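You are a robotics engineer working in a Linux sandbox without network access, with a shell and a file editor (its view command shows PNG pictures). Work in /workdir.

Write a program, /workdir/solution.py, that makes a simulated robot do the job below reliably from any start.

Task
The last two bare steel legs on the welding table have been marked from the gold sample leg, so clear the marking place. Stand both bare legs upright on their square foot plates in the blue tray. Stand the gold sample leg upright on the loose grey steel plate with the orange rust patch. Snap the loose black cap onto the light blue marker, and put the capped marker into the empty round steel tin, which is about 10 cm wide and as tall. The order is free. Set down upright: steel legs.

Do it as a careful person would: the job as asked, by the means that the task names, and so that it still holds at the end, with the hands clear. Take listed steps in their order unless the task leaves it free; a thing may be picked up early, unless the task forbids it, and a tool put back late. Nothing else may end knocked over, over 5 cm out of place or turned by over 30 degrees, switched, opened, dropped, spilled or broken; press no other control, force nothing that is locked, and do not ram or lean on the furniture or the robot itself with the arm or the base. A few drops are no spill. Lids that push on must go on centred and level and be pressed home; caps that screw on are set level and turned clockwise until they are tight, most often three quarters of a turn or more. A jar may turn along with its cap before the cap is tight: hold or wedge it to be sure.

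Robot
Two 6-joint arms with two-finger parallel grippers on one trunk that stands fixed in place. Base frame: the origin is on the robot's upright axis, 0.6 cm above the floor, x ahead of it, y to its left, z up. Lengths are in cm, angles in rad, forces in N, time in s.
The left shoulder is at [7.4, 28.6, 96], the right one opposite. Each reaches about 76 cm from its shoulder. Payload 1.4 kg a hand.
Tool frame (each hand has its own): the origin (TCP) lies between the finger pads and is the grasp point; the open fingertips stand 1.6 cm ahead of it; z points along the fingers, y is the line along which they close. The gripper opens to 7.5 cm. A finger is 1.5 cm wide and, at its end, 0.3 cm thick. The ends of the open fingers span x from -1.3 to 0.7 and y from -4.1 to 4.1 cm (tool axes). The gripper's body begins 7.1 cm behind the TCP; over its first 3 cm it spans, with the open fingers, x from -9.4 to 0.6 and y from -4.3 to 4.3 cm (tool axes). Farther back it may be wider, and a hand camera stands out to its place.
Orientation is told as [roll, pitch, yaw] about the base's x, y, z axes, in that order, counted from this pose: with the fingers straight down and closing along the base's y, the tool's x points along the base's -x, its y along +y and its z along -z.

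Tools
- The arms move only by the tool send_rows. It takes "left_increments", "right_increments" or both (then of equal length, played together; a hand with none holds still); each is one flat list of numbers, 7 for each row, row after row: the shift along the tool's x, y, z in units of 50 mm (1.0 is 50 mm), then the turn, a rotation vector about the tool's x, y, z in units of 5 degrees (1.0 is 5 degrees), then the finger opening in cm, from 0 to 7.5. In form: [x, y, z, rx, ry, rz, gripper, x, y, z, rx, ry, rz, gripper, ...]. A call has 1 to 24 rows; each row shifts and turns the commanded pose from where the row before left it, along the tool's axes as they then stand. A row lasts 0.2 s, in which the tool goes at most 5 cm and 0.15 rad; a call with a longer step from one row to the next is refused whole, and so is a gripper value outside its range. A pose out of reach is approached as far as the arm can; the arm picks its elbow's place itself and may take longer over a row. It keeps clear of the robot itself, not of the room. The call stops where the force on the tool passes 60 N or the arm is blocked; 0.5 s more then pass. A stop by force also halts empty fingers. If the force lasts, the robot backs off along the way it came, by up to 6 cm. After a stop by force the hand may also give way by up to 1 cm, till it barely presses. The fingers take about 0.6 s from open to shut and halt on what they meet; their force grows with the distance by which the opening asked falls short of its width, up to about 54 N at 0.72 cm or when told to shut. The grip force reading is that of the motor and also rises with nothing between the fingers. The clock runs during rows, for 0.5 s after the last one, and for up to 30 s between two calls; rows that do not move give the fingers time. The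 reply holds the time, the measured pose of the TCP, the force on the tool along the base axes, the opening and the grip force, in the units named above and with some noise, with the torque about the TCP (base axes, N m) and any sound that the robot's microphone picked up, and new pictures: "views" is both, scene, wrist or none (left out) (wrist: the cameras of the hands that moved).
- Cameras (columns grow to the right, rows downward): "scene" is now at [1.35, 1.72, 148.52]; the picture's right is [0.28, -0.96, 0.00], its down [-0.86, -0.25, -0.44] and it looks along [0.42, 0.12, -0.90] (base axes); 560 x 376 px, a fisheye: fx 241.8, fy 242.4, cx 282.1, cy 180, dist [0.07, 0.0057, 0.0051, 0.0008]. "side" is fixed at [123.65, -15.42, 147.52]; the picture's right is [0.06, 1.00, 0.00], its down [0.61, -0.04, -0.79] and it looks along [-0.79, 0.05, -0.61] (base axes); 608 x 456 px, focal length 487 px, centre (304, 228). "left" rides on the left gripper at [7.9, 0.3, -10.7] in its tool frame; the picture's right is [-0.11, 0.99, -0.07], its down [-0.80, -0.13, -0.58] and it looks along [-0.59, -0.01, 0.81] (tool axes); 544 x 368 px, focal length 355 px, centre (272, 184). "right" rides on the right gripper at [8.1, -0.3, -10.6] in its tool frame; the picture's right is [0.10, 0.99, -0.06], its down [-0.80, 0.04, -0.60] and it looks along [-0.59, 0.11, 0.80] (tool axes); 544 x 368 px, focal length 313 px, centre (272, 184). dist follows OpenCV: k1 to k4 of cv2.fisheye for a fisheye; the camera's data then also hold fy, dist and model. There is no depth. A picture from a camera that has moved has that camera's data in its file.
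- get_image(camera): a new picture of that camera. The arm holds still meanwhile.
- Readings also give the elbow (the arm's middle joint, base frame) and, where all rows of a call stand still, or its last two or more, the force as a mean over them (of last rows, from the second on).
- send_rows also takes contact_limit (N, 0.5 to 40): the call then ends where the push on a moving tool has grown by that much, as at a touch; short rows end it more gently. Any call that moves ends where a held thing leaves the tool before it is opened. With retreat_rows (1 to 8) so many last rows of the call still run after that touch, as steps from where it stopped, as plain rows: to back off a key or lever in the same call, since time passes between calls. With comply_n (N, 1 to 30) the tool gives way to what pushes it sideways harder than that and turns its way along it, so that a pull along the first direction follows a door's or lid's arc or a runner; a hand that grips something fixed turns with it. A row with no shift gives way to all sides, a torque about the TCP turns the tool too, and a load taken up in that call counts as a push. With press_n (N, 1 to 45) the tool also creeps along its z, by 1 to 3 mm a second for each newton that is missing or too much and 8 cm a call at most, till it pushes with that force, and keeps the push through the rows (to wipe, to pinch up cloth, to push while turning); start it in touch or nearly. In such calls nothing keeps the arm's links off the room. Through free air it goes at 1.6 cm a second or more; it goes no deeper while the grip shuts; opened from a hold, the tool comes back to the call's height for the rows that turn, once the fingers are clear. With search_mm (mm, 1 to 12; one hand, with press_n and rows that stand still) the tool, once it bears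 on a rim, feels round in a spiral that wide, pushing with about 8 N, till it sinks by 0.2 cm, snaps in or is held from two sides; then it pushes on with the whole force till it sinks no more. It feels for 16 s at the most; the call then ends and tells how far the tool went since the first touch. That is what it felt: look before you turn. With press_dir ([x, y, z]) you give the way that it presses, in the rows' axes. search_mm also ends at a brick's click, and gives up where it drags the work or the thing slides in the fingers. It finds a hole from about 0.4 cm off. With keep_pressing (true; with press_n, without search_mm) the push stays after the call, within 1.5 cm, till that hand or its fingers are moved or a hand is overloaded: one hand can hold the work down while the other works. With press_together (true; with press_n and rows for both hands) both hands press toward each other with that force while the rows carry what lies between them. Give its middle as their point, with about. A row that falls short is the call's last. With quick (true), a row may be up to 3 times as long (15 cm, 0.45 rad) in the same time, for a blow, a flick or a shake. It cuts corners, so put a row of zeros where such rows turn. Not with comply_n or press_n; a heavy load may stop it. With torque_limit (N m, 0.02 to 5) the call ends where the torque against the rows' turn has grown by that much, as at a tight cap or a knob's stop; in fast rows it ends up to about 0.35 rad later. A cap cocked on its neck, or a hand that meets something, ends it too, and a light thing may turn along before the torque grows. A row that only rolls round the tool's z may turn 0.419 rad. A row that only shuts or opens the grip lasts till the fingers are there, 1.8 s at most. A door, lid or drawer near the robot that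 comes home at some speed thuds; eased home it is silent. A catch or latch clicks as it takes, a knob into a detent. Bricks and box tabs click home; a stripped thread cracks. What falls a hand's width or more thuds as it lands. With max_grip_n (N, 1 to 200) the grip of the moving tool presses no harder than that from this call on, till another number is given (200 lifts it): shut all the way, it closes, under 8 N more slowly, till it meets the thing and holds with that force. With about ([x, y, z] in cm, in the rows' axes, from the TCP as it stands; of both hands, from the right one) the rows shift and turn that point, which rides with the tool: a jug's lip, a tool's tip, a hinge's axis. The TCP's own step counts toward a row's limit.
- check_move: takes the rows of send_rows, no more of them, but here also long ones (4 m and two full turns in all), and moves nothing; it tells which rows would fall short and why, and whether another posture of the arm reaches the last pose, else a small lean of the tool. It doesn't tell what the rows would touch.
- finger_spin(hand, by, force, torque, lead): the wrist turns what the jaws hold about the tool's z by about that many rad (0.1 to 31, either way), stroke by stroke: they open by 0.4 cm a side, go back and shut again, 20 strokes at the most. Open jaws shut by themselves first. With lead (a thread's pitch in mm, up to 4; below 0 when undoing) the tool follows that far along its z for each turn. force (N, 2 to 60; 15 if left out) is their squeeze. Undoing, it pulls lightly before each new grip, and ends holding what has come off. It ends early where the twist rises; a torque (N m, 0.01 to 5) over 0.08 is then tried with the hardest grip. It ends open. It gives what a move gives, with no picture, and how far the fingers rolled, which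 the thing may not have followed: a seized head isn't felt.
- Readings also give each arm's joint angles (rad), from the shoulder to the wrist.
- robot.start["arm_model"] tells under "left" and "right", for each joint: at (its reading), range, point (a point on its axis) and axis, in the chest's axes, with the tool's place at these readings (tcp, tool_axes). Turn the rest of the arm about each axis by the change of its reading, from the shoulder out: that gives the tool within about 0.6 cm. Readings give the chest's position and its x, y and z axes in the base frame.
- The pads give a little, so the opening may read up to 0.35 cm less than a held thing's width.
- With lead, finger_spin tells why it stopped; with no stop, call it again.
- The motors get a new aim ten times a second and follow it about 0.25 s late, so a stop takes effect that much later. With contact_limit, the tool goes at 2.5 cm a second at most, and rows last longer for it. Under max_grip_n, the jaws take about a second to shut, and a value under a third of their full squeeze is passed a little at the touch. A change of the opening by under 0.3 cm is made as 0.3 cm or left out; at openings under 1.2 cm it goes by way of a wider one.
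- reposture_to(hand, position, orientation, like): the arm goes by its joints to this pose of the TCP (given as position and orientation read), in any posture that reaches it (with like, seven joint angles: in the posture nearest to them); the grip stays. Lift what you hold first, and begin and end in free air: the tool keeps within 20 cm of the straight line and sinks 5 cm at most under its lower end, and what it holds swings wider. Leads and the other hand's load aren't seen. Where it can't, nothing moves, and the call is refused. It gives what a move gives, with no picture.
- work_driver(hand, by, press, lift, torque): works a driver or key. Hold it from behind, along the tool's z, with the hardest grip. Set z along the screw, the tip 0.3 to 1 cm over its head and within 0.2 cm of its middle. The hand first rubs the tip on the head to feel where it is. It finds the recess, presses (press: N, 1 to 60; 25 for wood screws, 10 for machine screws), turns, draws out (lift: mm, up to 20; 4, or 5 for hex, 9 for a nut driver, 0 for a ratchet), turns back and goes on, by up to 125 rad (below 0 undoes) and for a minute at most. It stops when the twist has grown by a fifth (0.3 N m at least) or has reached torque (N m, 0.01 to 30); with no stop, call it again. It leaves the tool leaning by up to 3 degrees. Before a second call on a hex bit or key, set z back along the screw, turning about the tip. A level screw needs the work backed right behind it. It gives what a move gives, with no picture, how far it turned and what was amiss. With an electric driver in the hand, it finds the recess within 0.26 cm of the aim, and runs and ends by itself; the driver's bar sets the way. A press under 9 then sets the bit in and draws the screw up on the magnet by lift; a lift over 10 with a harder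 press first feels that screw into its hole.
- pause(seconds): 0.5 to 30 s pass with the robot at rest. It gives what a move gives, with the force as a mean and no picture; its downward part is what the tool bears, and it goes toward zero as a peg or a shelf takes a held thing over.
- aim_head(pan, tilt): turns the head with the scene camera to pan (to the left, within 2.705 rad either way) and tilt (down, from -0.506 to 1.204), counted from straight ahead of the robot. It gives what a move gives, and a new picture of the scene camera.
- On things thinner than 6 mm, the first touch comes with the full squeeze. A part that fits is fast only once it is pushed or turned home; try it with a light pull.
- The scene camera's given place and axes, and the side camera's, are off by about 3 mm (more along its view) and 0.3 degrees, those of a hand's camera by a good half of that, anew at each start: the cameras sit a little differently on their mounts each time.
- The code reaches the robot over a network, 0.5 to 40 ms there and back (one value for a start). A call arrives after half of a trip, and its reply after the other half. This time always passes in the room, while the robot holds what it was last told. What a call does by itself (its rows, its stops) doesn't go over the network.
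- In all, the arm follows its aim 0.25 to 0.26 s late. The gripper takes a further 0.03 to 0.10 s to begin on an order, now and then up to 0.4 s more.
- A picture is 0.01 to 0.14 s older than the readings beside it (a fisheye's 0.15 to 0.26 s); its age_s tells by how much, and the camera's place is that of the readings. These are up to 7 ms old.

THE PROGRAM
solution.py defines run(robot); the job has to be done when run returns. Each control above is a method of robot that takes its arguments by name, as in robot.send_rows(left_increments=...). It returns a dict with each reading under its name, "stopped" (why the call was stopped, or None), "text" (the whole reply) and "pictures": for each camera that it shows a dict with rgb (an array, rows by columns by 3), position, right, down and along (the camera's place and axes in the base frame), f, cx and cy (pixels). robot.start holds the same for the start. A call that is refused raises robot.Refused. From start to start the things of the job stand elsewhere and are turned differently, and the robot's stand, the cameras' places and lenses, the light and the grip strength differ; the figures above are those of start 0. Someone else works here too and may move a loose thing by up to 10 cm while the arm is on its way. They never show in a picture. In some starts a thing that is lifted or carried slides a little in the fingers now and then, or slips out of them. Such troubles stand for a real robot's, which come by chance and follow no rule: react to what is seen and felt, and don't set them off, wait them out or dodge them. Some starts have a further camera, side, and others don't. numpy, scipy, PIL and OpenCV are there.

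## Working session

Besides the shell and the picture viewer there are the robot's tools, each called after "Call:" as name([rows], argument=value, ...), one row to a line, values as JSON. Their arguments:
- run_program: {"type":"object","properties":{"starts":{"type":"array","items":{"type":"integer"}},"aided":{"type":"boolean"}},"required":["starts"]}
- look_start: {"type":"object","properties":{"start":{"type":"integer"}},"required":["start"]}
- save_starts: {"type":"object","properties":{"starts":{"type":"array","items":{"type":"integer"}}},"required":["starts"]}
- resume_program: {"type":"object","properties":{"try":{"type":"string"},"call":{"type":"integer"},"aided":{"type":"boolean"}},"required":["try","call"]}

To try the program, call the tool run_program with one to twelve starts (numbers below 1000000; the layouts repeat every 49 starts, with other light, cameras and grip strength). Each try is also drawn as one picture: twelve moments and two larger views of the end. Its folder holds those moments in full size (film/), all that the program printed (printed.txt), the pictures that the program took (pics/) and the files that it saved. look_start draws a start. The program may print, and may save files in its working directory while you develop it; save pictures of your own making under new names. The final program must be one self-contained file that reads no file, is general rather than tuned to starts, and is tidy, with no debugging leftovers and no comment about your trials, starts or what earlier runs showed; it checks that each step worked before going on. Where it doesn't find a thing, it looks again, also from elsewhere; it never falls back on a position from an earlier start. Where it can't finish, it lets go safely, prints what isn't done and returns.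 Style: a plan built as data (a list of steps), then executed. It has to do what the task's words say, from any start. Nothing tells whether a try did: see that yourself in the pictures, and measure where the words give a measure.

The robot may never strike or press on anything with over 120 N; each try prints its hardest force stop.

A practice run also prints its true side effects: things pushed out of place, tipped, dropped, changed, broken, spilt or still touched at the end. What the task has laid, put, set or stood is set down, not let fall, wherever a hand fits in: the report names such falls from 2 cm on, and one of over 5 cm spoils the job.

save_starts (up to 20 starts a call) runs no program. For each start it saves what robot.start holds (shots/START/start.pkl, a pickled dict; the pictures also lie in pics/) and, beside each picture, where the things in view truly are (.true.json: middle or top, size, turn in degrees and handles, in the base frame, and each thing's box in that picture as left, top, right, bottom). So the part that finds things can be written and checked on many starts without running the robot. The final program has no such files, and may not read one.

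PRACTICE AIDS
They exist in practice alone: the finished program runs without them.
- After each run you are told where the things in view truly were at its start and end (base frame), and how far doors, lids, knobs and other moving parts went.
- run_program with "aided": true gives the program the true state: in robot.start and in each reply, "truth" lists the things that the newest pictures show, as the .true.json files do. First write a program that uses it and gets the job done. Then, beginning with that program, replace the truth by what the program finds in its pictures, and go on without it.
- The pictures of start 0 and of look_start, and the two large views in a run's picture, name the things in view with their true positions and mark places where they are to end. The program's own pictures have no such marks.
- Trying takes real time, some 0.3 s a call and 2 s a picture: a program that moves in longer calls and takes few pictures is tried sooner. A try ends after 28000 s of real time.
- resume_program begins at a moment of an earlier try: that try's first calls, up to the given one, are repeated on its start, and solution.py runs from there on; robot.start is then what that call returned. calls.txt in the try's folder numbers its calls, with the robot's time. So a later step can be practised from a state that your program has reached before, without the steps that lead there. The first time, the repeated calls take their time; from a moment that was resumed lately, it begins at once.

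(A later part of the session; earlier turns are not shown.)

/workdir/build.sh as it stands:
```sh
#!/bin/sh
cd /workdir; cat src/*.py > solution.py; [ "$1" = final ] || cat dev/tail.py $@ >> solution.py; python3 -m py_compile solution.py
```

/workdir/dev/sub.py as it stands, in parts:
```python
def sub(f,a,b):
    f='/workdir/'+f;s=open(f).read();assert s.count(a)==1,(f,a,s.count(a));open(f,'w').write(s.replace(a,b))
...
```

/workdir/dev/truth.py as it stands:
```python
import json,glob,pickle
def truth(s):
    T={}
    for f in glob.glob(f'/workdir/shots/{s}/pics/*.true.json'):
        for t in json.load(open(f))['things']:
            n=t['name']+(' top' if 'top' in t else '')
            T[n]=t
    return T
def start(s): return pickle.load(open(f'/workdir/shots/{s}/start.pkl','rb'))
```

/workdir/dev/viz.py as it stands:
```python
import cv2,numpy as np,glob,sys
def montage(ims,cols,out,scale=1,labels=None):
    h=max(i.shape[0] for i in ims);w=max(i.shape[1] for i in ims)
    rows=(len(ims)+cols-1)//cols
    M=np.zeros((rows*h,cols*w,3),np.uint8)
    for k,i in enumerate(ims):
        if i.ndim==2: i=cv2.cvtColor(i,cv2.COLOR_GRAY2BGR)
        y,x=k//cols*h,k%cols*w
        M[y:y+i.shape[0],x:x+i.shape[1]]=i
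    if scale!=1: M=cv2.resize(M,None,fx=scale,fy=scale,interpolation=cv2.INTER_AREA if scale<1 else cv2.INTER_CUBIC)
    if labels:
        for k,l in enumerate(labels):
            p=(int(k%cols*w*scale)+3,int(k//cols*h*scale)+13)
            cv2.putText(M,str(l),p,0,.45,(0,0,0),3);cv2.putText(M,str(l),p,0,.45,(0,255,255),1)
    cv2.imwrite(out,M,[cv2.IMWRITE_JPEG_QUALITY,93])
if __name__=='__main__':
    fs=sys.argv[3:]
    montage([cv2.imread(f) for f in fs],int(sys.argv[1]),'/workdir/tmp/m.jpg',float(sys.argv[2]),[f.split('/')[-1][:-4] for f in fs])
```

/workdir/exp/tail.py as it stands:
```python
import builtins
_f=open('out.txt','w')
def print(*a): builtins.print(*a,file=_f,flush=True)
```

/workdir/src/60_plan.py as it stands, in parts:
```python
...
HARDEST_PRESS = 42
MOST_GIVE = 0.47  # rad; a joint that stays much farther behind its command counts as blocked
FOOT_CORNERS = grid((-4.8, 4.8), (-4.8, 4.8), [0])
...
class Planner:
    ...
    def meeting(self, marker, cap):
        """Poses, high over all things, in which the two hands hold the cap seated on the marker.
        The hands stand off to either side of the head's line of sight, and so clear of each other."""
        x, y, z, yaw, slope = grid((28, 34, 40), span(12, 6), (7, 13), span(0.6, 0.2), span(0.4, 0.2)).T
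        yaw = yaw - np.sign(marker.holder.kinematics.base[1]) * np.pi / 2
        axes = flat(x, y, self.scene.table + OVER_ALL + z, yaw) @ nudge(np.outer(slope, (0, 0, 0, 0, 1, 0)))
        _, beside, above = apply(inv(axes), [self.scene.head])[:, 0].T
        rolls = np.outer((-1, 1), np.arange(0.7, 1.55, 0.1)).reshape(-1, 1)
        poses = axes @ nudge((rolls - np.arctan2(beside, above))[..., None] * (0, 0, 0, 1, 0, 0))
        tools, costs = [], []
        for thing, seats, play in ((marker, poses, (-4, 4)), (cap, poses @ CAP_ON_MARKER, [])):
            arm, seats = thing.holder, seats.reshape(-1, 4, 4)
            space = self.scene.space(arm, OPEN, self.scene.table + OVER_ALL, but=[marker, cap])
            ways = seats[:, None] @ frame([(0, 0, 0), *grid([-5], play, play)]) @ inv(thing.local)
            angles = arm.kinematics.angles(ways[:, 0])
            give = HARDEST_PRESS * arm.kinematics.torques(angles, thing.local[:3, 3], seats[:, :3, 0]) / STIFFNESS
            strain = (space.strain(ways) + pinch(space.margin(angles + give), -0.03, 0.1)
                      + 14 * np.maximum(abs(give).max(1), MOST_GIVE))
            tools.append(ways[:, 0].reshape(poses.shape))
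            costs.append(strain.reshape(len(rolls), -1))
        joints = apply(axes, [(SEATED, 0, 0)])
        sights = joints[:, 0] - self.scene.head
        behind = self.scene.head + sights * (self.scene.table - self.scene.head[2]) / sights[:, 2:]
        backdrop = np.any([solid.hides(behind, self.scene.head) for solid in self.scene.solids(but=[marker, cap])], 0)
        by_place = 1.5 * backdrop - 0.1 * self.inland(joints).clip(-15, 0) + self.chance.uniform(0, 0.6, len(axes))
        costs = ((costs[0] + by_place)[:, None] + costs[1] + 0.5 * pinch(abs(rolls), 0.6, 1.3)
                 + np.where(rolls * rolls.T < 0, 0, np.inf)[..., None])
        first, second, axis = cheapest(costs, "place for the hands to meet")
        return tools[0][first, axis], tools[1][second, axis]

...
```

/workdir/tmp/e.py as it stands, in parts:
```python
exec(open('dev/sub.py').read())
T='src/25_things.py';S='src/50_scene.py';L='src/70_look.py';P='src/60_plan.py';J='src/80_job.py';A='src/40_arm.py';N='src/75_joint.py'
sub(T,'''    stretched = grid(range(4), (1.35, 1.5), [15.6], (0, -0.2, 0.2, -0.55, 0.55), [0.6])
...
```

```bash
cd /workdir && cat src/70_look.py src/80_job.py
```

```text
# ---------------------------------------------------------------- going and looking

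SIGHT = unit(np.array([0, -0.24, 1]))
LOW_CARRY, HIGH_CARRY = 2.0, 4.5


class Worker:
    """Moves the hands about, looks for things, and takes them up and sets them down."""

    def __init__(self, robot, kinds):
        self.link = Link(robot)
        self.scene = Scene(self.link, kinds)
        self.planner = Planner(self.scene)
        self.arms = self.planner.arms

    def travel(self, arm, goal):
        thing, start = arm.held, arm.aim
        floor = self.scene.table + (0 if self.planner.ground else OVER_ALL)
        space, heavy = self.scene.space_now(arm, floor), bool(thing and thing.heavy)
        space.solids += [Cluster(other.balls(hand_balls(other.gap))) for other in self.arms if other is not arm]
        if heavy:
            standing = floor + inv(thing.local)[2, 3]
            start = shifted(start, (max(goal[2, 3], standing + HIGH_CARRY) - start[2, 3]) * UP)
        for gap in (1.8, 1.0) if thing else (5.0, 2.5, 1.0):
            poses = space.route(start, goal, gap, level=heavy)
            if poses is not None and heavy:
                heights = np.where(self.planner.inland(carried(poses, space.load)) > -1.5, LOW_CARRY, HIGH_CARRY)
                return self.carry(arm, space.lowered(poses, standing + heights - 0.3, 1.6))
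            if poses is not None:
                return arm.follow(poses[1:])
        raise Setback(f"there is no free way for the {arm.side} arm")

    def carry(self, arm, poses):
        """Take a leg along the poses, a few at a time. If it catches, it has slid down in the fingers."""
        arm.move(poses[0])
        for part in np.array_split(poses[1:], (len(poses) + 1) // 3):
            before = arm.aim
            arm.follow(part)
            if norm(arm.error) > 2.8:
                arm.follow([*part[::-1], before, *straight(before, shifted(before, 3 * UP), 1)])
                arm.held.slid(3)
                arm.weigh()
                raise Setback(f"the {arm.held.name} caught on something")

    def park(self, but=None):
        """Take the hands out of the way; one that holds a thing stays over the table."""
        for arm in self.arms:
            reach, azimuth = (33, 0.75) if arm.held else (26, 2.2)
            base = flat(*arm.kinematics.base, np.sign(arm.kinematics.base[1]) * azimuth)
            pose = base @ hand_pose((reach, 0, 5), 0, 0.25)
            if arm is not but and apart(arm.aim, pose)[0] > 5:
                self.travel(arm, pose)

    def go(self, arm, goal):
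        self.park(but=arm)
        self.travel(arm, goal)

    def viewpoints(self, arm, target, shunned):
        """Tool poses, high over all things, from which the hand's camera faces the target; with their costs."""
        heading, tilt, height = grid(np.arange(0, 6.2, 0.15), np.arange(-0.3, 0.9, 0.1), (4.5, 8)).T
        poses = hand_pose(np.outer(self.scene.table + OVER_ALL + height, UP), heading, tilt)
        cameras = poses @ arm.camera
        rays = cameras[:, :3, :3] @ SIGHT
        distances = (target[2] - cameras[:, 2, 3]) / rays[:, 2]
        eyes = target - distances[:, None] * rays
        poses = shifted(poses, eyes - cameras[:, :3, 3])
        costs = self.scene.space_now(arm, self.scene.table + OVER_ALL - 2).strain(poses[:, None]) + 3 * bool(arm.held)
        costs += 0.12 * distances + 0.25 * norm(arm.kinematics.angles(poses) - arm.goal, axis=1)
        blinds = self.scene.solids(but=[thing for thing in self.scene.resting() if norm(thing.place - target) < 4])
        for point in target + ring(3, 3, 0, 6):
            costs += 0.7 * np.any([solid.hides(eyes, point) for solid in blinds], 0)
        for eye in shunned:
            costs += 4 * np.exp(-(norm(eyes - eye, axis=1) / 14) ** 2)
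        return poses, costs

    def look_at(self, target, shunned=(), arms=None):
        """Bring a hand's camera to bear on the target, away from the shunned viewpoints; tells which arm."""
        arms = arms or self.arms
        poses, costs = map(np.array, zip(*(self.viewpoints(arm, target, shunned) for arm in arms)))
        choice = cheapest(costs, "place to look from")
        arm = arms[choice[0]]
        arm.opening = 0 if arm.held else OPEN
        self.go(arm, poses[choice])
        return arm

    def confirm(self, thing):
        """Whether a hand's camera shows the whole thing at or near its supposed place."""
        shunned = []
        for attempt in range(4):
            arm = self.look_at(thing.place, shunned)
            before = thing.place
            match = self.scene.update(arm.side, thing)[thing]
            stayed = norm(thing.place - before) < 2.5
            thing.sure = bool(match.merit > 0.44 and match.shown > 0.65 and stayed)
            if thing.sure:
                thing.last_seen = thing.pose
            if thing.sure or attempt and match.merit < 0.38:
                break
            shunned.append((arm.pose @ arm.camera)[:3, 3])
        return thing.sure

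    def spot(self, view, thing):
        """Poses, best first, where the head's picture seems to show the thing."""
        guesses = self.scene.guesses(view, thing, self.scene.middle(), 70, self.scene.resting(but=[thing]))
        return [pose for score, pose in guesses[:3] if score > 0.2]

    def hiding_places(self, view, thing):
        """Places to search, beginning near where the thing was and with those that the head's picture hides."""
        middle, camera = self.scene.middle(), view.told_pose
        places = middle + grid(span(45, 15), span(45, 15), [0])
        places = places[SHELF.distance(places + 8 * UP) > 1]
        around = places[:, None] + ring(8, 8, 0)
        hidden = ~view.shows(apply(inv(camera), around)) | SHELF.hides(around, camera[:3, 3])
        start = 0.6 * middle if thing.last_seen is None else thing.last_seen[:3, 3]
        return places[np.argsort(norm((places - start)[:, :2], axis=1) - 20 * hidden.mean(1))[:20]]

    def locate(self, thing):
        """Get a close look at the thing: where it was, where the head sees it, or wherever a hand does."""
        self.free_hands(but=[arm.held for arm in self.arms if arm.held and not arm.held.heavy])
        if thing.known and self.confirm(thing):
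            return
        thing.lose()
        self.park()
        overview = self.scene.view("scene")
        for pose in self.spot(overview, thing):
            thing.rests(pose, 1.0)
            if self.confirm(thing):
                return
            thing.lose()
        for place in self.hiding_places(overview, thing):
            with suppress(Setback):
                view = self.scene.view(self.look_at(place).side)
                self.scene.check(view)
                if self.scene.seek(view, thing, place, 22).good and self.confirm(thing):
                    return
            thing.lose()
        raise Setback(f"the {thing.name} is nowhere to be seen")

    def overlook(self, things):
        """Note those of the things that the head sees."""
        view, new = self.scene.view("scene"), [thing for thing in things if not thing.known]
        for thing in new:
            for pose in self.spot(view, thing)[:1]:
                thing.rests(pose, 1.0)
        for thing, match in self.scene.check(view).items():
            if thing in new and match.merit < 0.36:
                thing.lose()

    def survey(self):
        """Find the first thing and then all others with the head, and make sure of each with a hand's camera."""
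        things = list(self.scene.things.values())
        self.park()
        self.overlook(things[:1])
        self.overlook(things)
        for arm in self.arms:
            with suppress(Setback):
                self.scene.check(self.scene.view(self.look_at(self.scene.middle(), arms=[arm]).side))
        for thing in sorted(things, key=lambda thing: not thing.known):
            if not thing.sure:
                self.locate(thing)
        self.planner.note_ground()

    def recheck(self, arm, thing, cameras, must_see=True):
        """Refine the thing's place from where the arm stands; a setback if it is no longer there."""
        before = thing.pose
        for camera in cameras:
            match = self.scene.update(camera)[thing]
            distance, angle = apart(before, thing.pose)
            if distance > 2.5 or angle > 0.3 and thing.kind.period > 1:
                raise Setback(f"the {thing.name} has moved")
            if match.good or match.shown > 0.2 and match.merit > 0.3 + 0.15 * match.shown:
                return
            must_see = must_see or match.shown > 0.5 and match.merit < 0.22 + 0.15 * match.shown
        if must_see:
            thing.sure = False
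            raise Setback(f"the {thing.name} isn't seen in its place")

    def take(self, arm, thing, grasp):
        grip = thing.kind.grip
        arm.opening = grip.opening
        self.go(arm, backed(thing.pose @ grasp))
        self.recheck(arm, thing, (arm.side, "scene"))
        goal = thing.pose @ grasp
        arm.move(backed(goal, 5))
        arm.move(goal if grip.weight else shifted(goal, 0.8 * UP), 1)
        arm.settle()
        if not grip.weight and arm.touch(0.8):
            self.scene.felt_table(arm)
        arm.fingers(0)
        if not 0.8 < arm.gap < 2.5:
            self.let_go(arm, grip.opening)
            raise Setback(f"the fingers missed the {thing.name}")
        thing.held_by(arm, grasp)
        arm.lift_point = apply(thing.local, [grip.balance])[0]
        arm.follow([arm.aim] * 3, grip.weight)
        arm.move(shifted(arm.aim, (LOW_CARRY if grip.weight else LIFT) * UP), 0.7)
        if grip.weight:
            arm.weigh()

    def let_go(self, arm, opening):
        arm.follow([arm.aim] * 3, 0.0)
        arm.unload()
        if arm.held:
            arm.held.left(0.7)
        arm.fingers(opening)
        arm.move(backed(arm.aim), 1)

    def put(self, arm, goals, support=None):
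        """Set the held thing down at the best of the goals, which go with the support if that has shifted."""
        thing = arm.held
        grasp = inv(thing.local)
        pose = goals.poses[cheapest(self.planner.strain(arm, thing, grasp[None], goals)[0], f"place for the {thing.name}")]
        self.go(arm, shifted(pose @ grasp, goals.hover * UP))
        if support:
            before = support.pose
            self.recheck(arm, support, (arm.side, "scene"), must_see=False)
            pose = support.pose @ inv(before) @ pose
        hover = shifted(pose @ grasp, goals.hover * UP)
        arm.move(hover)
        arm.settle(0.2)
        weight, landed = arm.lift, arm.touch(goals.hover, 5.5)
        excess = thing.place[2] - pose[2, 3]
        if not landed or support and excess > 2.6:
            arm.move(shifted(hover, 2 * UP), lift=weight)
            if landed:
                thing.slid(min(excess, 3))
                support.sure = False
            raise Setback(f"the {thing.name} didn't come down where it should")
        self.let_go(arm, goals.opening or thing.kind.grip.opening)
        self.scene.check(self.scene.view(arm.side))

    def free_hands(self, but=()):
        for arm in self.arms:
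            if arm.held and arm.held not in but:
                self.put(arm, self.planner.on_table(arm.held))

    def fetch(self, things, finishes):
        """Get the things into the hands, with grasps that suit what is to come. For each way to go on,
        finishes tells what it costs with each thing, by arm and grasp."""
        self.free_hands(but=things)
        for thing in things:
            thing.sure = False
        for _ in range(4 * len(things)):
            for thing in things:
                if not (thing.holder or thing.sure):
                    self.locate(thing)
            ways = [list(map(self.planner.choose, things, tables)) for tables in finishes()]
            best, = cheapest(np.array([sum(choice.cost for choice in way) for way in ways]), "fitting grasp")
            due = [choice for choice in ways[best] if choice.stop or not choice.thing.holder]
            if not due:
                return
            choice = min(due, key=lambda choice: not choice.stop)
            if choice.arm.held is not choice.thing:
                self.free_hands(but=[thing for thing in things if thing is not choice.arm.held])
                self.take(choice.arm, choice.thing, choice.grasp)
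            if choice.stop:
                self.put(choice.arm, choice.stop)
            elif len(due) == 1:
                return
        raise Setback("no fitting grasp was got")

    def bring(self, thing, goals, support):
        """Put the thing at one of the goals on the support; these are worked out anew as the scene changes."""
        if not (support.sure and thing.holder and thing.heavy):
            self.locate(support)
        self.fetch([thing], lambda: [[self.planner.leaving(thing, goals()).min(-1, initial=np.inf)]])
        self.put(thing.holder, goals(), support)

    def recover(self):
        """After a setback: note what has left the fingers, and draw the hands back."""
        for arm in self.arms:
            if arm.held and arm.gap < 0.6:
                arm.held.left(1.5)
                arm.unload()
                arm.move(backed(arm.aim, 3))

    def withdraw(self):
        """Set down what is held, on a free place or else right below, and take the hands away."""
        with suppress(Setback):
            self.recover()
            self.free_hands()
        for arm in self.arms:
            with suppress(Setback):
                self.recover()
                if arm.held and arm.touch(arm.held.place[2] - self.scene.table):
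                    self.let_go(arm, arm.held.kind.grip.opening)
        with suppress(Setback):
            self.park()


# ---------------------------------------------------------------- the job

THINGS = {"blue tray": TRAY, "marker": MARKER, "gold leg": GOLD_LEG, "first bare leg": BARE_LEG,
          "second bare leg": BARE_LEG, "tin": TIN, "cap": CAP, "rusty plate": PLATE}
TRIES, ROUNDS = 5, 4


class Job(Worker):
    def __init__(self, robot):
        super().__init__(robot, THINGS)
        self.tray, self.marker, self.gold, *self.bare, self.tin, self.cap, self.plate = self.scene.things.values()

    def surveyed(self):
        return self.planner.ground is not None

    def within(self, leg, support):
        """Whether the leg is thought to stand on the support."""
        if not (leg.known and support.known) or leg.holder:
            return False
        corners = apply(inv(support.pose) @ leg.pose, FOOT_CORNERS)
        return bool((abs(corners[:, :2]) < ((15.8, 12.8) if support is self.tray else (9.2, 7.2))).all())

    def stands_on(self, leg, support):
        """Whether a close look shows the leg upright on the support."""
        if self.within(leg, support):
            for thing in (support, leg) if support is self.tray else (leg, support):
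                self.locate(thing)
        return self.within(leg, support)

    def stand(self, leg, support):
        def goals():
            if support is self.plate:
                return self.planner.on_plate(leg, support)
            other, = (other for other in self.bare if other is not leg)
            if not other.known or self.within(other, support):
                return self.planner.in_tray(leg, support)
            return self.planner.sharing_tray(leg, support, other)

        self.bring(leg, goals, support)

    def capped(self):
        return self.marker.kind is CAPPED_MARKER

    def cap_marker(self):
        """Join marker and cap between the two hands; the hand that gets to the tin better keeps them."""
        marker, cap, planner = self.marker, self.cap, self.planner
        self.fetch([marker, cap], lambda: planner.capping(marker, cap))
        self.park()
        with_marker, with_cap = planner.meeting(marker, cap)
        self.travel(cap.holder, with_cap)
        self.travel(marker.holder, shifted(with_marker, -6 * (with_marker @ marker.local)[:3, 0]))
        Joint(self.scene, marker, cap).make()
        grasps = {marker.holder: inv(marker.local), cap.holder: CAP_ON_MARKER @ inv(cap.local)}
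        cap.lose()
        marker.kind = CAPPED_MARKER
        goals = planner.in_tin(self.tin)
        keeper, other = sorted(grasps, key=lambda arm: planner.strain(arm, marker, grasps[arm][None], goals).min())
        marker.held_by(keeper, grasps[keeper])
        other.fingers(5)
        other.move(other.aim @ frame(-5 * UP))

    def in_tin(self):
        """Whether the capped marker, being nowhere else, shows in the tin."""
        if not self.capped() or self.marker.known:
            return False
        self.locate(self.tin)
        shunned = []
        for _ in range(3):
            view = self.scene.view(self.look_at(self.tin.place, shunned).side)
            self.scene.check(view)
            if view.light_blue_in(self.scene.relative(view, self.tin, self.scene.estimate.mean)) > 1.1:
                return True
            shunned.append(view.told_pose[:3, 3])
        return False

    def stow_marker(self):
        self.bring(self.marker, lambda: self.planner.in_tin(self.tin), self.tin)
        self.marker.lose()


@dataclass
class Step:
    name: str
    do: object
    done: object
    arguments: tuple = ()
    needs: object = None


def plan(job):
    first, second = job.bare
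    return [Step("stand the first bare leg in the tray", job.stand, job.stands_on, (first, job.tray)),
            Step("stand the second bare leg in the tray", job.stand, job.stands_on, (second, job.tray)),
            Step("snap the cap onto the marker", job.cap_marker, job.capped),
            Step("put the capped marker into the tin", job.stow_marker, job.in_tin, needs=job.capped),
            Step("stand the gold leg on the rusty plate", job.stand, job.stands_on, (job.gold, job.plate))]


def work_at(job, step):
    """Try a step till it is seen to be done; tells how many tries that took, or None."""
    if step.needs and not step.needs():
        return None
    for tries in range(TRIES + 1):
        try:
            job.recover()
            if step.done(*step.arguments):
                return tries
            if tries < TRIES:
                step.do(*step.arguments)
        except Setback as setback:
            print(f"{step.name}: {setback}")
    return None


def run(robot):
    """Go through the plan till one whole round finds nothing left to do."""
    job = Job(robot)
    steps = plan(job)
    tries = [None] * len(steps)
    if work_at(job, Step("find the things", job.survey, job.surveyed)):
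        for _ in range(ROUNDS):
            tries = [work_at(job, step) for step in steps]
            if set(tries) == {0}:
                break
    job.withdraw()
    undone = [step.name for step, count in zip(steps, tries) if count is None]
    print("Not done: " + "; ".join(undone) if undone else "All steps are done.")
```

```bash
cd /workdir && cat dev/tail.py dev/x_two.py dev/c.sh dev/t_plan.py dev/t_block.py
```

```text
# ================================================================ development only
import builtins,pickle,time,traceback
np.set_printoptions(precision=2,suppress=True,linewidth=200)
_f=open('out.txt','w');_T={};_L=[];_S={'n':0,'t':0,'v':0}
def dbg(*a): builtins.print('[%d %.0f]'%(_S['n'],_S['t']),*a,file=_f,flush=True)
def print(*a):
    dbg('PRINT',*a);_S['p']=_S.get('p',0)+1
    if a[0].startswith(('Not done','All steps')): builtins.print(_S['p']-1,'setbacks;',a[0][:90])
_call=Link.call
def call(s,name,**k):
    if _S['n']>1100: raise RuntimeError('too many calls')
    r=_call(s,name,**k);_S['n']+=1;_S['t']=s.reading['time']
    for t in r.get('truth') or []:
        if 'centre' in t or 'top' in t: _T[t['name']]={'tilt':0,'centre':t.get('top'),**t,'n':_S['n']}
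    _L.append((name,k,r))
    if r.get('heard'): dbg('HEARD',r['heard'],_S.get('F'))
    if r.get('stopped'): dbg('STOP',r['stopped'])
    if 'out of reach' in r['text']: dbg('SHORT',[l for l in r['text'].split('\n') if 'out of reach' in l][0][-120:])
    return r
Link.call=call
def terr(t):
    N={'blue tray':['blue steel tray'],'gold leg':['gold sample leg'],'tin':['quench tin'],'cap':['marker cap']}.get(t.name,['fresh steel leg','marked steel leg'] if 'bare' in t.name else [t.name])
    C=[_T[n] for n in N if n in _T]
    if not C or not t.known: return ''
    c=min(C,key=lambda c:norm(t.place[:2]-c['centre'][:2]));y=np.radians(c['yaw'])+('marker' in c['name'])*np.pi/2
    return ' e%.1f/%d'%(norm(t.place[:2]-c['centre'][:2]),np.degrees(wrap(yaw_of(t.pose)-y,t.kind.period if t.name!='cap' else 2*np.pi)))+('t%d'%c['tilt'] if c['tilt'] not in(0,90) else '')
def sn(t): return t.name.split()[0 if 'leg' in t.name else -1]
_view=Scene.view
def view(s,camera,*a):
    v=_view(s,camera,*a);v.rgb=s.link.reading['pictures'][camera]['rgb'];v.n=_S['n'];_S['view']=v;return v
Scene.view=view
def draw(s,v,M,tag):
    dbg(tag,v.camera,'z%.1f'%s.table,' | '.join('%s %d%% %.2f%s%s'%(sn(t),100*m.shown,m.merit,'' if m.good else '!!',terr(t)) for t,m in M.items() if m.shown))
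    im=np.ascontiguousarray(np.asarray(v.rgb,np.uint8)[...,::-1]);im[v.free<.5]=im[v.free<.5]*.8+np.float32([25,0,25])
    for t in s.things.values():
        if not t.known: continue
        col=(255,255,0) if t not in M else (0,255,0) if M[t].good else (0,0,255)
        for q in v.pixels(apply(s.relative(v,t,s.estimate.mean),s.edges(v,t,s.estimate.mean)[0])):
            q=q*.5+q.mean(0)*.5
            if abs(q).max()<2000: cv2.line(im,*[tuple(x) for x in np.round(q*16).astype(int)],col,1,cv2.LINE_AA,4)
    cv2.imwrite('v%03d_%s.jpg'%(v.n,v.camera),im)
_check=Scene.check
def check(s,v,*a):
    M=_check(s,v,*a);draw(s,v,M,'check');v.M=M;return M
Scene.check=check
_seek=Scene.seek
def seek(s,v,t,around,radius,match=None):
    p=t.pose if t.known else None;m=_seek(s,v,t,around,radius,match)
    if m is not match and m.good: dbg('  seek moved',t.name,'by',np.array(apart(p,t.pose)) if p is not None else '','to',t.place);draw(s,v,{**getattr(v,'M',{}),t:m},'  seek')
    return m
Scene.seek=seek
def short(x): return x.name if isinstance(x,Thing) else x.side if isinstance(x,Arm) else str(x) if isinstance(x,(int,float,np.integer,bool)) else ''
def traced(cls,name,after=False):
    f=getattr(cls,name)
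    def g(s,*a,**k):
        if not after: dbg('>',name,*map(short,a))
        r=f(s,*a,**k)
        if after: dbg('   ',s.side,name,*map(short,a),'->',r,'at',s.pose[:3,3],'htl',np.array(hand_turns(s.pose)),'err',(s.pose-s.aim)[:3,3],'lift %.1f gap %.2f'%(s.lift,s.gap))
        return r
    setattr(cls,name,g)
for n in ('take','put','locate'): traced(Worker,n)
for n in ('stand','cap_marker','stow_marker'): traced(Job,n)
for n in ('touch','fingers','weigh','settle'): traced(Arm,n,True)
def tell(J,tag,pic=True):
    if not _T: return dbg('    est',tag,'%.2f'%J.distance)
    if pic: J.scene.link.call('get_image',camera='scene')
    a,b=_T['marker'],_T['marker cap'];R=J.cap.pose[:3,:3];t=np.subtract(a['centre'],b['centre'])@R;e=(J.marker.place-J.cap.place)@R
    dbg('    TRUE',tag,t,'est-true',e-t,'' if a['n']==b['n']==_S['n'] else 'STALE')
def told(name):
    f=getattr(Joint,name)
    def g(s,*a):
        n=_S['n'];r=None
        try: r=f(s,*a);return r
        finally: tell(s,name+' %d %s off %.2f'%(_S['n']-n,r,norm(s.offset)))
    setattr(Joint,name,g)
for n in ('enter','press'): told(n)
_sq=Joint.squeeze
def sq(s,f,*a): _S['F']=f;_sq(s,f,*a);dbg('      squeeze',f,'%.2f'%s.distance,*[(1000*(x.angles-x.goal)).round() for x in (s.arm,s.cap.holder)])
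Joint.squeeze=sq
_carry=Worker.carry
def carry(s,arm,poses):
    E=[]
    def follow(p,lift=None): Arm.follow(arm,p,lift);E.append('%.1f/%.1f'%(arm.held.place[2]-s.scene.table,norm(arm.error)))
    arm.follow=follow
    try: return _carry(s,arm,poses)
    finally: del arm.follow;dbg('    carry',*E)
Worker.carry=carry
_lb=View.light_blue_in
def lb(s,p): r=_lb(s,p);dbg('    blue %.2f'%r);return r
View.light_blue_in=lb
_wd=Thing.weigh_direction
def wd(s,e): _wd(s,e);dbg('    taper %.1f'%e,terr(s))
Thing.weigh_direction=wd
_run=run
def run(robot):
    t0=time.process_time();_L.append(('start',{},robot.start))
    try: _run(robot)
    except Exception: dbg(traceback.format_exc());raise
    finally: pickle.dump(_L,open('log.pkl','wb'));dbg('cpu %.0f'%(time.process_time()-t0))
def quick(robot):
    _L.append(('start',{},robot.start))
    job=Job(robot)
    for t in robot.start.get('truth') or []:
        if 'centre' in t: _T[t['name']]=t
    job.park();job.link.call("aim_head", pan=0.0, tilt=0.95);job.link.call("get_image",camera="scene")
    N={'blue tray':'blue steel tray','gold leg':'gold sample leg','tin':'quench tin','cap':'marker cap','first bare leg':'fresh steel leg','second bare leg':'marked steel leg'}
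    sc=job.scene
    for n,t in sc.things.items():
        c=_T[N.get(n,n)];t.rests(flat(*c['centre'],np.radians(c['yaw'])+('marker' in c['name'])*np.pi/2),.3);t.sure=True
    z=_T['marker']['centre'][2]-.65
    sc.estimate.impose(lambda s:s[...,sc.height]+72-z,.2);sc.check(sc.view('scene'));job.planner.note_ground()
    return job
def experiment(f):
    global _run
    _run=lambda robot:f(quick(robot))
@experiment
def _(job):
    P=Joint.press;n=[0]
    def press(s):
        n[0]+=1
        if n[0]<3: raise Setback('dry')
        P(s)
    Joint.press=press
    for st in plan(job)[2:4]:
        r=work_at(job,st);dbg('RESULT',st.name,r)
        if r is None: break
    job.withdraw()
for d in /workdir/runs/$1_start*; do echo == ${d##*_}; grep "TRUE\|PRINT\|HEARD\|STOP\|SHORT\|blue \|Error" $d/out.txt | grep -v ": dry\|check\|seek\|locate\|> " | sed 's/  */ /g; s/snap the cap onto the marker//; s/put the capped marker into the tin/STOW/; s/TRUE //; s/ [0-9]*\]/]/; s/est-true/e/; s/stand the //' | cut -c1-120; done
exec(open('/workdir/dev/load.py').read())
from multiprocessing import Pool
def layout(s):
    f='/workdir/tmp/lay%d.pkl'%s
    if os.path.exists(f): return pickle.load(open(f,'rb'))
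    T={t['name']:tpose(t) for t in truth(s).values() if t['name'] in NAMES}
    for r in runs('0*'):
        if int(r.split('start')[-1].split('_')[0])%49==s and os.path.exists(r+'/log.pkl') and len(T)<8:
            for n,k,x in log(r):
                for t in x.get('truth') or []:
                    if t['name'] in NAMES: T.setdefault(t['name'],tpose(t))
    pickle.dump(T,open(f,'wb'));return T
def setup(s):
    T=layout(s)
    sc=Scene(Fake(start(s)),NAMES);sc.estimate.mean[0]=T['quench tin'][2,3]-72
    for n,t in sc.things.items(): t.rests(T[n],.1);t.sure=True
    pl=Planner(sc);pl.note_ground();return sc,pl
def one(s):
    sc,pl=setup(s);o='%2d'%s;t0=time.time()
    tray,tin,gold,plate,fresh,marked,marker,cap=sc.things.values()
    def do(c,G):
        k=pl.strain(c.arm,c.thing,c.grasp[None],G)[0];i,=cheapest(k,'place');c.thing.rests(G.poses[i],.1);return k[i]
    def move(t,G):
        o=''
        for i in range(3):
            c=pl.choose(t,pl.leaving(t,G).min(-1,initial=np.inf))
            if c.cost==np.inf: return o+' FAIL'
            o+=' %s%.1f'%(c.arm.side[0],c.cost);do(c,c.stop or G)
            if not c.stop: return o
        return o+' LOOP'
    def pair():
        o=''
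        for i in range(5):
            W=[list(map(pl.choose,(marker,cap),t)) for t in pl.capping(marker,cap)]
            w=min(W,key=lambda w:sum(c.cost for c in w))
            if sum(c.cost for c in w)==np.inf: return o+' FAIL %s'%np.array([c.cost for w in W for c in w])
            R=[c for c in w if c.stop]
            if not R: break
            do(R[0],R[0].stop);o+=' %s:%s%.1f'%(R[0].thing.name[-3:],R[0].arm.side[0],R[0].cost)
        for c in w: c.thing.held_by(c.arm,c.grasp);o+=' %s%.1f t%.1f'%(c.arm.side[0],c.cost,hand_turns(c.grasp)[1])
        a,b=pl.meeting(marker,cap);o+=' %s'%(a@marker.local)[:3,3].round()+' F%d'%min(MOST_GIVE/abs(t.holder.kinematics.torques(t.holder.kinematics.angles(p),t.local[:3,3],(p@t.local)[:3,0])/STIFFNESS).max() for t,p in ((marker,a),(cap,b)))
        g={marker.holder:inv(marker.local),cap.holder:CAP_ON_MARKER@inv(cap.local)};cap.lose();marker.kind=CAPPED_MARKER;G=pl.in_tin(tin)
        k=min(g,key=lambda a:pl.strain(a,marker,g[a][None],G).min());marker.held_by(k,g[k])
        return o+' tin'+move(marker,G)
    for f in (lambda:move(fresh,pl.sharing_tray(fresh,tray,marked)),lambda:move(marked,pl.in_tray(marked,tray)),pair,lambda:(marker.lose(),cap.lose(),move(gold,pl.on_plate(gold,plate)))[2]):
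        try: o+=' |'+f()
        except Setback as e: o+=' | FAIL '+str(e)[12:]
    return o+' %ds'%(time.time()-t0)
if __name__=='__main__':
    for o in Pool(2).imap(one,[int(a) for a in sys.argv[1:]] or range(49)): print(o,flush=True)
exec(open('/workdir/dev/load.py').read())
for r in [r for p in sys.argv[1:] for r in runs(p+'*')]:
    L=log(r);st=L[0][2];K={s:Kinematics(st,s) for s in SIDES};C={s:read_pose(st,s) for s in SIDES};best=None;cnt=0
    for i,(n,k,x) in enumerate(L[1:],1):
        if n=='reposture_to': s=k['hand'];C[s]=read_pose({s+'_position':k['position'],s+'_orientation':k['orientation']},s)
        if n=='send_rows':
            for s in SIDES:
                for w in np.reshape(k.get(s+'_increments',[]),(-1,7)): C[s]=C[s]@frame(w[:3]*5,turn(w[3:6]*np.radians(5)))
        if n=='send_rows' and len(k)==2:
            cnt+=1
            y=L[i-1][2] if x['stopped'] else x
            if x['stopped'] or x.get('heard'):
                print(r[-12:],i,'F%.0f'%(2.5*cnt),x.get('heard') or x['stopped'][11:30],*['| %.1f %.2f j%.2f f%.0f'%(*apart(C[s],read_pose(y,s)),abs(K[s].angles(C[s])-K[s].angles(read_pose(y,s))).max(),norm(y[s+'_force'])) for s in SIDES],'t%.1f'%(x['time']-L[i-1][2].get('time',0)))
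        else: cnt=0
```

```bash
cd /workdir && export OPENBLAS_NUM_THREADS=1 && ls runs | tail -40 | tr '\n' ' ' && cat dev/load.py dev/sub.py && timeout 500 python3 dev/t_block.py 020 021 022
```

```text
014_start2 014_start9 015_start0 016_start4 017_start0 017_start10 017_start11 017_start12 017_start13 017_start14 017_start19 017_start2 017_start3 017_start4 017_start5 017_start8 018_start0 019_start0 019_start3 019_start9 020_start0 020_start3 020_start41 020_start9 021_start0 021_start3 021_start41 021_start9 022_start196 022_start197 022_start202 022_start208 022_start209 022_start215 022_start216 022_start221 022_start223 022_start224 022_start229 022_start241 import glob,sys,pickle,time,json,os
sys.path.insert(0,'/workdir/dev')
for _f in sorted(glob.glob('/workdir/src/*.py')): exec(compile(open(_f).read(),_f,'exec'))
from viz import montage
from truth import truth,start
np.set_printoptions(precision=2,suppress=True,linewidth=200)
def jac(K,a):
    M=K.pose(a);o=[]
    for i in range(6):
        b=a.copy();b[i]+=1e-4;N=K.pose(b)
        o.append(np.r_[(N-M)[:3,3]/100,turn_vector(N[:3,:3]@M[:3,:3].T)]/1e-4)
    return np.array(o).T
def runs(pat): return sorted(glob.glob(f'/workdir/runs/{pat}'),key=lambda f:(f.split('/')[-1][:3],int(f.split('start')[-1].split('_')[0])))
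def log(r): return pickle.load(open(r+'/log.pkl','rb'))
def bgr(x): return np.ascontiguousarray(np.clip(x,0,255).astype(np.uint8)[...,::-1])
NAMES={'blue steel tray':TRAY,'quench tin':TIN,'gold sample leg':GOLD_LEG,'rusty plate':PLATE,'fresh steel leg':BARE_LEG,'marked steel leg':BARE_LEG,'marker':MARKER,'marker cap':CAP}
def tpose(t):
    n=t['name'];y=np.radians(t['yaw'])
    if 'top' in t: return flat(*np.subtract(t['top'],[0,0,.27]),y)
    if 'marker' in n: return flat(*t['centre'],y+np.pi/2)
    return flat(*np.subtract(t['centre'],[0,0,t['size'][2]/2]),y)
class Fake:
    def __init__(s,st): s.reading=dict(st)
    def call(s,n,**k): return s.reading
def perr(A,B,kind): return norm((A-B)[:2,3]),abs(np.degrees(wrap(yaw_of(A)-yaw_of(B),kind.period)))*(kind.period>1)
def overlay(sc,v,rgb,things,S=1,cols=None):
    im=bgr(rgb);im[v.free<.5]=im[v.free<.5]//2+np.uint8([40,0,40]);im=cv2.resize(im,None,fx=S,fy=S,interpolation=cv2.INTER_CUBIC)
    for t in things:
        e=sc.edges(v,t,sc.estimate.mean)[0]
        for q in v.pixels(apply(sc.relative(v,t,sc.estimate.mean),e)):
            q=q*.7+q.mean(0)*.3
            if abs(q).max()<2000: cv2.line(im,*[tuple(x) for x in np.round(((q+.5)*S-.5)*16).astype(int)],cols[t] if cols else (0,255,0),1,cv2.LINE_AA,4)
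    return im
def sub(f,a,b):
    f='/workdir/'+f;s=open(f).read();assert s.count(a)==1,(f,a,s.count(a));open(f,'w').write(s.replace(a,b))
def method(f,name,new):
    """replace a def (any indent) by new text"""
    import re
    f='/workdir/'+f;L=open(f).read().split('\n')
    idx=[i for i,l in enumerate(L) if re.match(r'\s*(def|class) %s\b'%name,l)];assert len(idx)==1,(name,idx)
    i=idx[0];ind=len(L[i])-len(L[i].lstrip());j=i+1
    while j<len(L) and (not L[j].strip() or len(L[j])-len(L[j].lstrip())>ind): j+=1
    while not L[j-1].strip(): j-=1
    if not new.strip(): j+=1
    open(f,'w').write('\n'.join(L[:i]+(new.strip('\n').split('\n') if new.strip() else [])+L[j:]))
s/020_start0 184 F22 snap | 8.0 0.39 j0.26 f17 | 10.7 0.46 j0.29 f22 t1.5
s/021_start0 157 F25 snap | 8.9 0.43 j0.39 f21 | 12.8 0.55 j0.35 f24 t1.5
s/021_start3 172 F12 snap | 4.8 0.23 j0.20 f10 | 5.5 0.26 j0.16 f12 t1.5
s/021_start9 148 F25 snap | 11.4 0.53 j0.32 f19 | 8.1 0.37 j0.27 f22 t1.6
/021_start41 172 F18 snap | 4.5 0.27 j0.22 f15 | 7.2 0.35 j0.28 f12 t1.7
022_start196 225 F25 snap | 9.3 0.49 j0.30 f23 | 9.7 0.46 j0.41 f20 t1.5
022_start197 315 F32 snap | 12.3 0.58 j0.49 f32 | 12.8 0.64 j0.40 f31 t1.6
022_start202 289 F18 snap | 11.0 0.40 j0.28 f16 | 6.7 0.32 j0.22 f19 t1.6
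022_start208 202 F12 snap | 6.4 0.28 j0.17 f11 | 3.7 0.17 j0.13 f11 t1.6
022_start209 279 F25 snap | 8.3 0.44 j0.30 f27 | 10.1 0.48 j0.42 f20 t1.5
022_start215 261 F15 snap | 5.6 0.28 j0.25 f13 | 5.5 0.29 j0.20 f13 t1.5
022_start216 203 F28 snap | 13.1 0.61 j0.39 f25 | 10.5 0.52 j0.46 f23 t1.5
022_start221 274 F25 snap | 8.9 0.39 j0.31 f25 | 10.7 0.52 j0.31 f22 t1.6
022_start224 251 F32 row 5 (left hand):  | 12.1 0.61 j0.52 f28 | 12.3 0.65 j0.40 f28 t1.8
022_start224 299 F32 row 5 (left hand):  | 12.4 0.60 j0.52 f24 | 12.3 0.66 j0.38 f26 t2.0
022_start224 348 F32 row 5 (left hand):  | 12.4 0.60 j0.52 f26 | 12.5 0.67 j0.38 f27 t2.0
022_start224 394 F10 snap | 3.8 0.18 j0.15 f9 | 4.0 0.20 j0.12 f10 t1.5
022_start229 275 F25 snap | 10.6 0.51 j0.43 f20 | 9.2 0.47 j0.32 f27 t1.5
022_start241 266 F32 row 5 (left hand):  | 12.4 0.60 j0.53 f28 | 13.8 0.69 j0.42 f28 t2.0
022_start241 312 F22 snap | 9.4 0.44 j0.38 f20 | 8.8 0.46 j0.27 f21 t1.6
```

```bash
cd /workdir && for s in 241 197 216 224; do echo == $s; grep -n "TRUE\|squeeze\|HEARD" runs/022_start$s/out.txt | sed 's/  */ /g' | cut -c1-150 | awk 'NR%2==1 || /TRUE|HEARD/' | head -40; done
```

```text
== 241
139:[251 614] TRUE line_up 24 [9.21 0.14 0.21] est-true [ 0.22 -0.1 -0.09] 
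140:[253 619] TRUE insert 1 [5.63 0.14 0.26] est-true [-0. -0.04 -0.13] 
141:[254 620] squeeze 2.5 5.56 [-1. 4. -5. 8. 0. -5.] [ 0. 3. -4. 3. 0. -2.]
143:[256 623] squeeze 7.5 5.29 [-1. 2. -2. 5. -8. 4.] [ 1. 1. -3. -2. 5. -2.]
145:[258 626] squeeze 12.5 5.08 [ -1. 2. -2. 8. -12. 6.] [ 2. 1. -4. -3. 11. 1.]
147:[260 630] squeeze 17.5 4.82 [ -3. 6. -4. 10. -14. -1.] [ 3. 1. -6. -4. 17. 2.]
149:[262 633] squeeze 22.5 4.39 [ -1. 14. -4. 12. -19. -3.] [ 5. 1. -9. -8. 22. -2.]
151:[264 636] squeeze 27.5 4.19 [ -2. 12. -3. 16. -26. -6.] [ 7. 0. -8. -9. 29. -8.]
154:[269 641] TRUE press 15 [ 7.6 -0.38 0.22] est-true [ 0.2 -0.2 -0.06] 
178:[300 732] TRUE line_up 20 [9.35 0.12 0.17] est-true [ 0.08 0.04 -0.02] 
179:[303 742] TRUE insert 2 [5.59 0.09 0.15] est-true [-0.02 0.01 -0.02] 
181:[305 745] squeeze 5.0 5.33 [-1. 1. -2. 5. -8. 1.] [ 1. 2. 1. -5. 4. 3.]
183:[307 748] squeeze 10.0 5.13 [ -0. 0. -1. 5. -13. -3.] [ 2. 1. -1. -5. 8. -4.]
185:[309 751] squeeze 15.0 4.90 [ -1. 2. -4. 10. -18. -5.] [ 2. 1. -3. -5. 14. -2.]
187:[311 754] squeeze 20.0 4.68 [ -1. 3. -1. 6. -23. 2.] [ 4. 2. -2. -8. 19. -1.]
188:[312 756] HEARD snap
189:[312 756] squeeze 22.5 4.46 [ -3. 5. -1. 7. -24. -2.] [ 4. 2. 0. -14. 25. 1.]
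191:[315 763] squeeze -2 5.66 [ 6. 2. 2. -2. 1. -8.] [ -2. 1. 0. -11. -3. 1.]
193:[317 765] TRUE press 13 [5.55 0.03 0.05] est-true [-0.11 0.12 -0.04] 
== 197
140:[299 816] TRUE line_up 23 [ 9.27 -0.18 0.09] est-true [ 0.12 0.12 -0.17] 
141:[302 826] TRUE insert 2 [5.68 0.16 0.18] est-true [-0.06 0.13 -0.12] 
142:[303 828] squeeze 2.5 5.56 [ 0. 2. -2. 4. -1. -6.] [ 1. 1. -2. -0. -1. -0.]
144:[305 831] squeeze 7.5 5.21 [-2. 4. -1. -0. -8. -4.] [ 2. 0. 0. -4. 8. 1.]
146:[307 834] squeeze 12.5 5.05 [ -2. 2. 1. -1. -12. -2.] [ 2. 1. -2. 0. 17. 1.]
148:[309 837] squeeze 17.5 4.90 [ -2. 2. 2. -3. -16. -2.] [ 3. 3. -5. 6. 23. -10.]
150:[311 840] squeeze 22.5 4.76 [ -1. 1. 1. 0. -21. -5.] [ 5. 2. -9. 12. 29. -19.]
152:[313 843] squeeze 27.5 4.58 [ -2. 5. 0. 4. -25. -7.] [ 6. 3. -10. 17. 34. -25.]
154:[315 846] HEARD snap
156:[317 854] squeeze 0 5.62 [ 3. -1. 2. -0. -2. -11.] [ -1. 5. 0. -11. 3. -10.]
158:[319 858] squeeze 0 5.58 [ 3. -1. 4. -2. -2. -11.] [ 0. 5. -1. -9. 3. -13.]
159:[320 858] TRUE press 17 [5.46 0.06 0.14] est-true [ 0.11 0.29 -0.13] 
== 216
105:[190 464] TRUE line_up 19 [8.92 0.06 0.14] est-true [ 0.36 -0.04 -0.14] 
106:[192 468] TRUE insert 1 [ 5.7 -0.13 0.18] est-true [-0.01 0.16 -0.12] 
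107:[193 470] squeeze 2.5 5.63 [-0. -0. -1. 1. 1. 5.] [ 3. -5. 0. 14. 5. 9.]
109:[195 473] squeeze 7.5 5.42 [-2. -1. 2. -8. -1. 3.] [ 4. -7. 5. 7. 11. 4.]
111:[197 476] squeeze 12.5 5.15 [ -2. -2. 4. -16. -2. 10.] [ 5. -5. 6. -1. 17. 3.]
113:[199 479] squeeze 17.5 4.93 [ -3. -0. 2. -18. -4. 6.] [ 6. -5. 6. -4. 22. 5.]
115:[201 482] squeeze 22.5 4.59 [ -6. 1. 0. -23. -3. 3.] [ 8. -1. 4. -2. 26. 4.]
117:[203 485] HEARD snap
119:[205 492] squeeze 0 5.69 [-2. -1. -0. 1. 4. 9.] [ 2. -4. 1. 15. 2. 12.]
121:[207 495] squeeze 0 5.74 [-3. -3. 1. -0. 3. 9.] [ 3. -4. 2. 10. -3. 8.]
122:[208 495] TRUE press 15 [ 5.47 -0.14 0.17] est-true [ 0.27 0.05 -0.13] 
== 224
114:[235 599] TRUE line_up 20 [ 9.14 -0.16 -0.16] est-true [-0.04 0.04 0.01] 
115:[238 609] TRUE insert 2 [ 5.39 -1.08 0.05] est-true [-0.05 0.28 0.14] 
116:[239 611] squeeze 2.5 5.21 [-1. 7. -2. 1. -1. 1.] [ 0. 1. -2. 6. -2. -1.]
118:[241 614] squeeze 7.5 4.94 [-1. 10. -1. 1. -8. -3.] [ 2. -3. 3. -6. -1. 9.]
120:[243 617] squeeze 12.5 4.71 [ -2. 9. 4. -2. -17. 1.] [ 3. -3. 6. -9. 4. 5.]
122:[245 620] squeeze 17.5 4.46 [ 2. 13. 2. 0. -27. -1.] [ 3. -5. 8. -16. 7. 15.]
124:[247 623] squeeze 22.5 4.29 [ 0. 12. 2. -0. -32. -1.] [ 4. -6. 5. -13. 10. 11.]
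126:[249 626] squeeze 27.5 4.09 [ -1. 15. 3. -5. -36. -3.] [ 4. -8. 6. -15. 12. 17.]
129:[254 631] TRUE press 15 [ 5.67 -1.55 -0.45] est-true [-0.07 0.19 0.25] 
153:[283 716] TRUE line_up 19 [ 9.31 -0.09 -0.14] est-true [0.04 0.09 0.12] 
154:[286 726] TRUE insert 2 [ 5.4 -1.05 0.21] est-true [-0.06 0.12 0.02] 
156:[288 730] squeeze 5.0 5.06 [-5. 5. -4. 8. -1. -7.] [ 2. 1. -2. 3. 5. 1.]
158:[290 733] squeeze 10.0 4.85 [-5. 8. -4. 7. -6. -8.] [ 2. -2. 1. -2. 9. -3.]
160:[292 736] squeeze 15.0 4.70 [ -8. 8. -4. 8. -9. -14.] [ 2. -1. -0. 1. 13. 1.]
162:[294 739] squeeze 20.0 4.51 [ -7. 7. -1. 3. -16. -6.] [ 3. -3. -0. -1. 14. 9.]
164:[296 742] squeeze 25.0 4.21 [ -9. 14. -3. 6. -24. -11.] [ 3. -4. 1. -2. 19. 8.]
166:[298 745] squeeze 30.0 4.03 [-10. 13. -2. 5. -30. -8.] [ 4. -4. -0. -1. 23. 16.]
168:[302 748] TRUE press 15 [ 6.33 -1.7 -0.25] est-true [-0.02 0.14 0.07] 
192:[332 835] TRUE line_up 20 [ 9.42 -0.07 0.15] est-true [0.09 0.08 0.02] 
193:[335 845] TRUE insert 2 [ 5.55 -1.03 -0.04] est-true [-0.2 0.12 -0.01] 
194:[336 846] squeeze 2.5 5.22 [ 1. 4. -2. 0. -2. -1.] [ 1. -0. 0. 5. 2. -0.]
196:[338 850] squeeze 7.5 4.98 [-3. 8. -3. -0. -3. -2.] [ 1. -1. 1. 1. 5. 5.]
198:[340 853] squeeze 12.5 4.83 [ -2. 9. -6. 4. -11. -5.] [ 2. -0. 0. 2. 10. -2.]
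200:[342 856] squeeze 17.5 4.59 [ -4. 12. -4. -2. -14. -5.] [ 2. -4. 3. -2. 12. 8.]
202:[344 859] squeeze 22.5 4.37 [ -1. 11. -3. -1. -28. -3.] [ 3. -4. 3. -3. 16. 9.]
204:[346 862] squeeze 27.5 4.12 [ -3. 14. -2. -3. -32. -5.] [ 4. -4. 1. -5. 19. 21.]
207:[351 867] TRUE press 15 [ 6.26 -1.64 -0.53] est-true [0.05 0.02 0.12] 
231:[382 955] TRUE line_up 21 [9.36 0.04 0.21] est-true [-0.01 0.15 0.02] 
232:[390 990] TRUE insert 7 [5.64 0.24 0.17] est-true [-0.16 0.02 0.1 ] 
234:[392 994] squeeze 5.0 5.28 [-3. -4. 3. -1. -7. -3.] [ 0. -1. -0. -0. 4. 2.]
236:[394 997] HEARD snap
238:[395 1000] squeeze 0 5.56 [-0. -7. 5. -3. -3. 6.] [-2. 0. -0. 3. 4. -9.]
240:[397 1003] squeeze 0 5.51 [-3. -6. 3. 2. -0. -1.] [ 2. -1. -1. 5. 1. -4.]
241:[398 1003] TRUE press 7 [5.51 0.1 0.15] est-true [-0.01 0.14 0.1 ] 
```

```bash
cd /workdir && export OPENBLAS_NUM_THREADS=1 && python3 - <<'E'
exec(open('dev/sub.py').read())
sub('src/60_plan.py','MOST_GIVE = 0.47','MOST_GIVE = 0.49')
sub('src/60_plan.py','+ 14 * np.maximum','+ 22 * np.maximum')
E
timeout 560 python3 dev/t_plan.py 28 45 3 7 0 1 20 27 11 41
```

```text
28 | l1.1 | l0.8 | l0.6 t0.4 r0.1 t0.6 [ 28.   6. 103.] F33 tin l0.9 | r10.8 r0.4 5s
45 | r2.8 | l4.5 l1.7 | l0.2 t0.4 r1.1 t0.4 [ 28.   6. 104.] F29 tin l0.9 | r4.0 r-0.0 7s
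 3 | r0.8 | l1.3 | l0.3 t0.6 r0.8 t0.4 [ 28.  -6. 105.] F34 tin l0.7 | r0.9 3s
 7 | r1.1 | l0.9 | r0.1 t0.6 l0.1 t0.6 [ 28.  -6. 104.] F29 tin l0.6 | r0.6 3s
 0 | r0.7 | l0.5 | r0.1 t0.6 l0.3 t0.4 [ 28.   6. 103.] F35 tin l0.8 | r2.4 4s
 1 | r0.7 | l0.6 | cap:r3.3 l0.6 t0.2 r0.1 t0.6 [ 28.   6. 103.] F30 tin l1.8 | r3.5 r0.0 29s
20 | r0.6 | l0.2 | l0.4 t0.4 r2.3 t0.2 [ 28. -12. 104.] F35 tin l0.9 | r15.8 r0.4 6s
27 | r0.2 | r0.9 | ker:r11.4 l0.4 t0.7 r0.2 t0.6 [ 28.   6. 105.] F29 tin r1.1 | r4.1 27s
11 | r0.2 | r0.9 | ker:r4.0 l0.5 t0.7 r1.2 t0.4 [ 28. -12. 104.] F33 tin r0.8 | r0.3 21s
41 | r0.4 | r1.0 | r1.6 t0.1 l0.5 t0.4 [ 28.  -6. 104.] F34 tin l1.6 | r0.1 9s
```

```bash
cd /workdir && ./build.sh dev/x_two.py && echo ok
```

```text
ok
```

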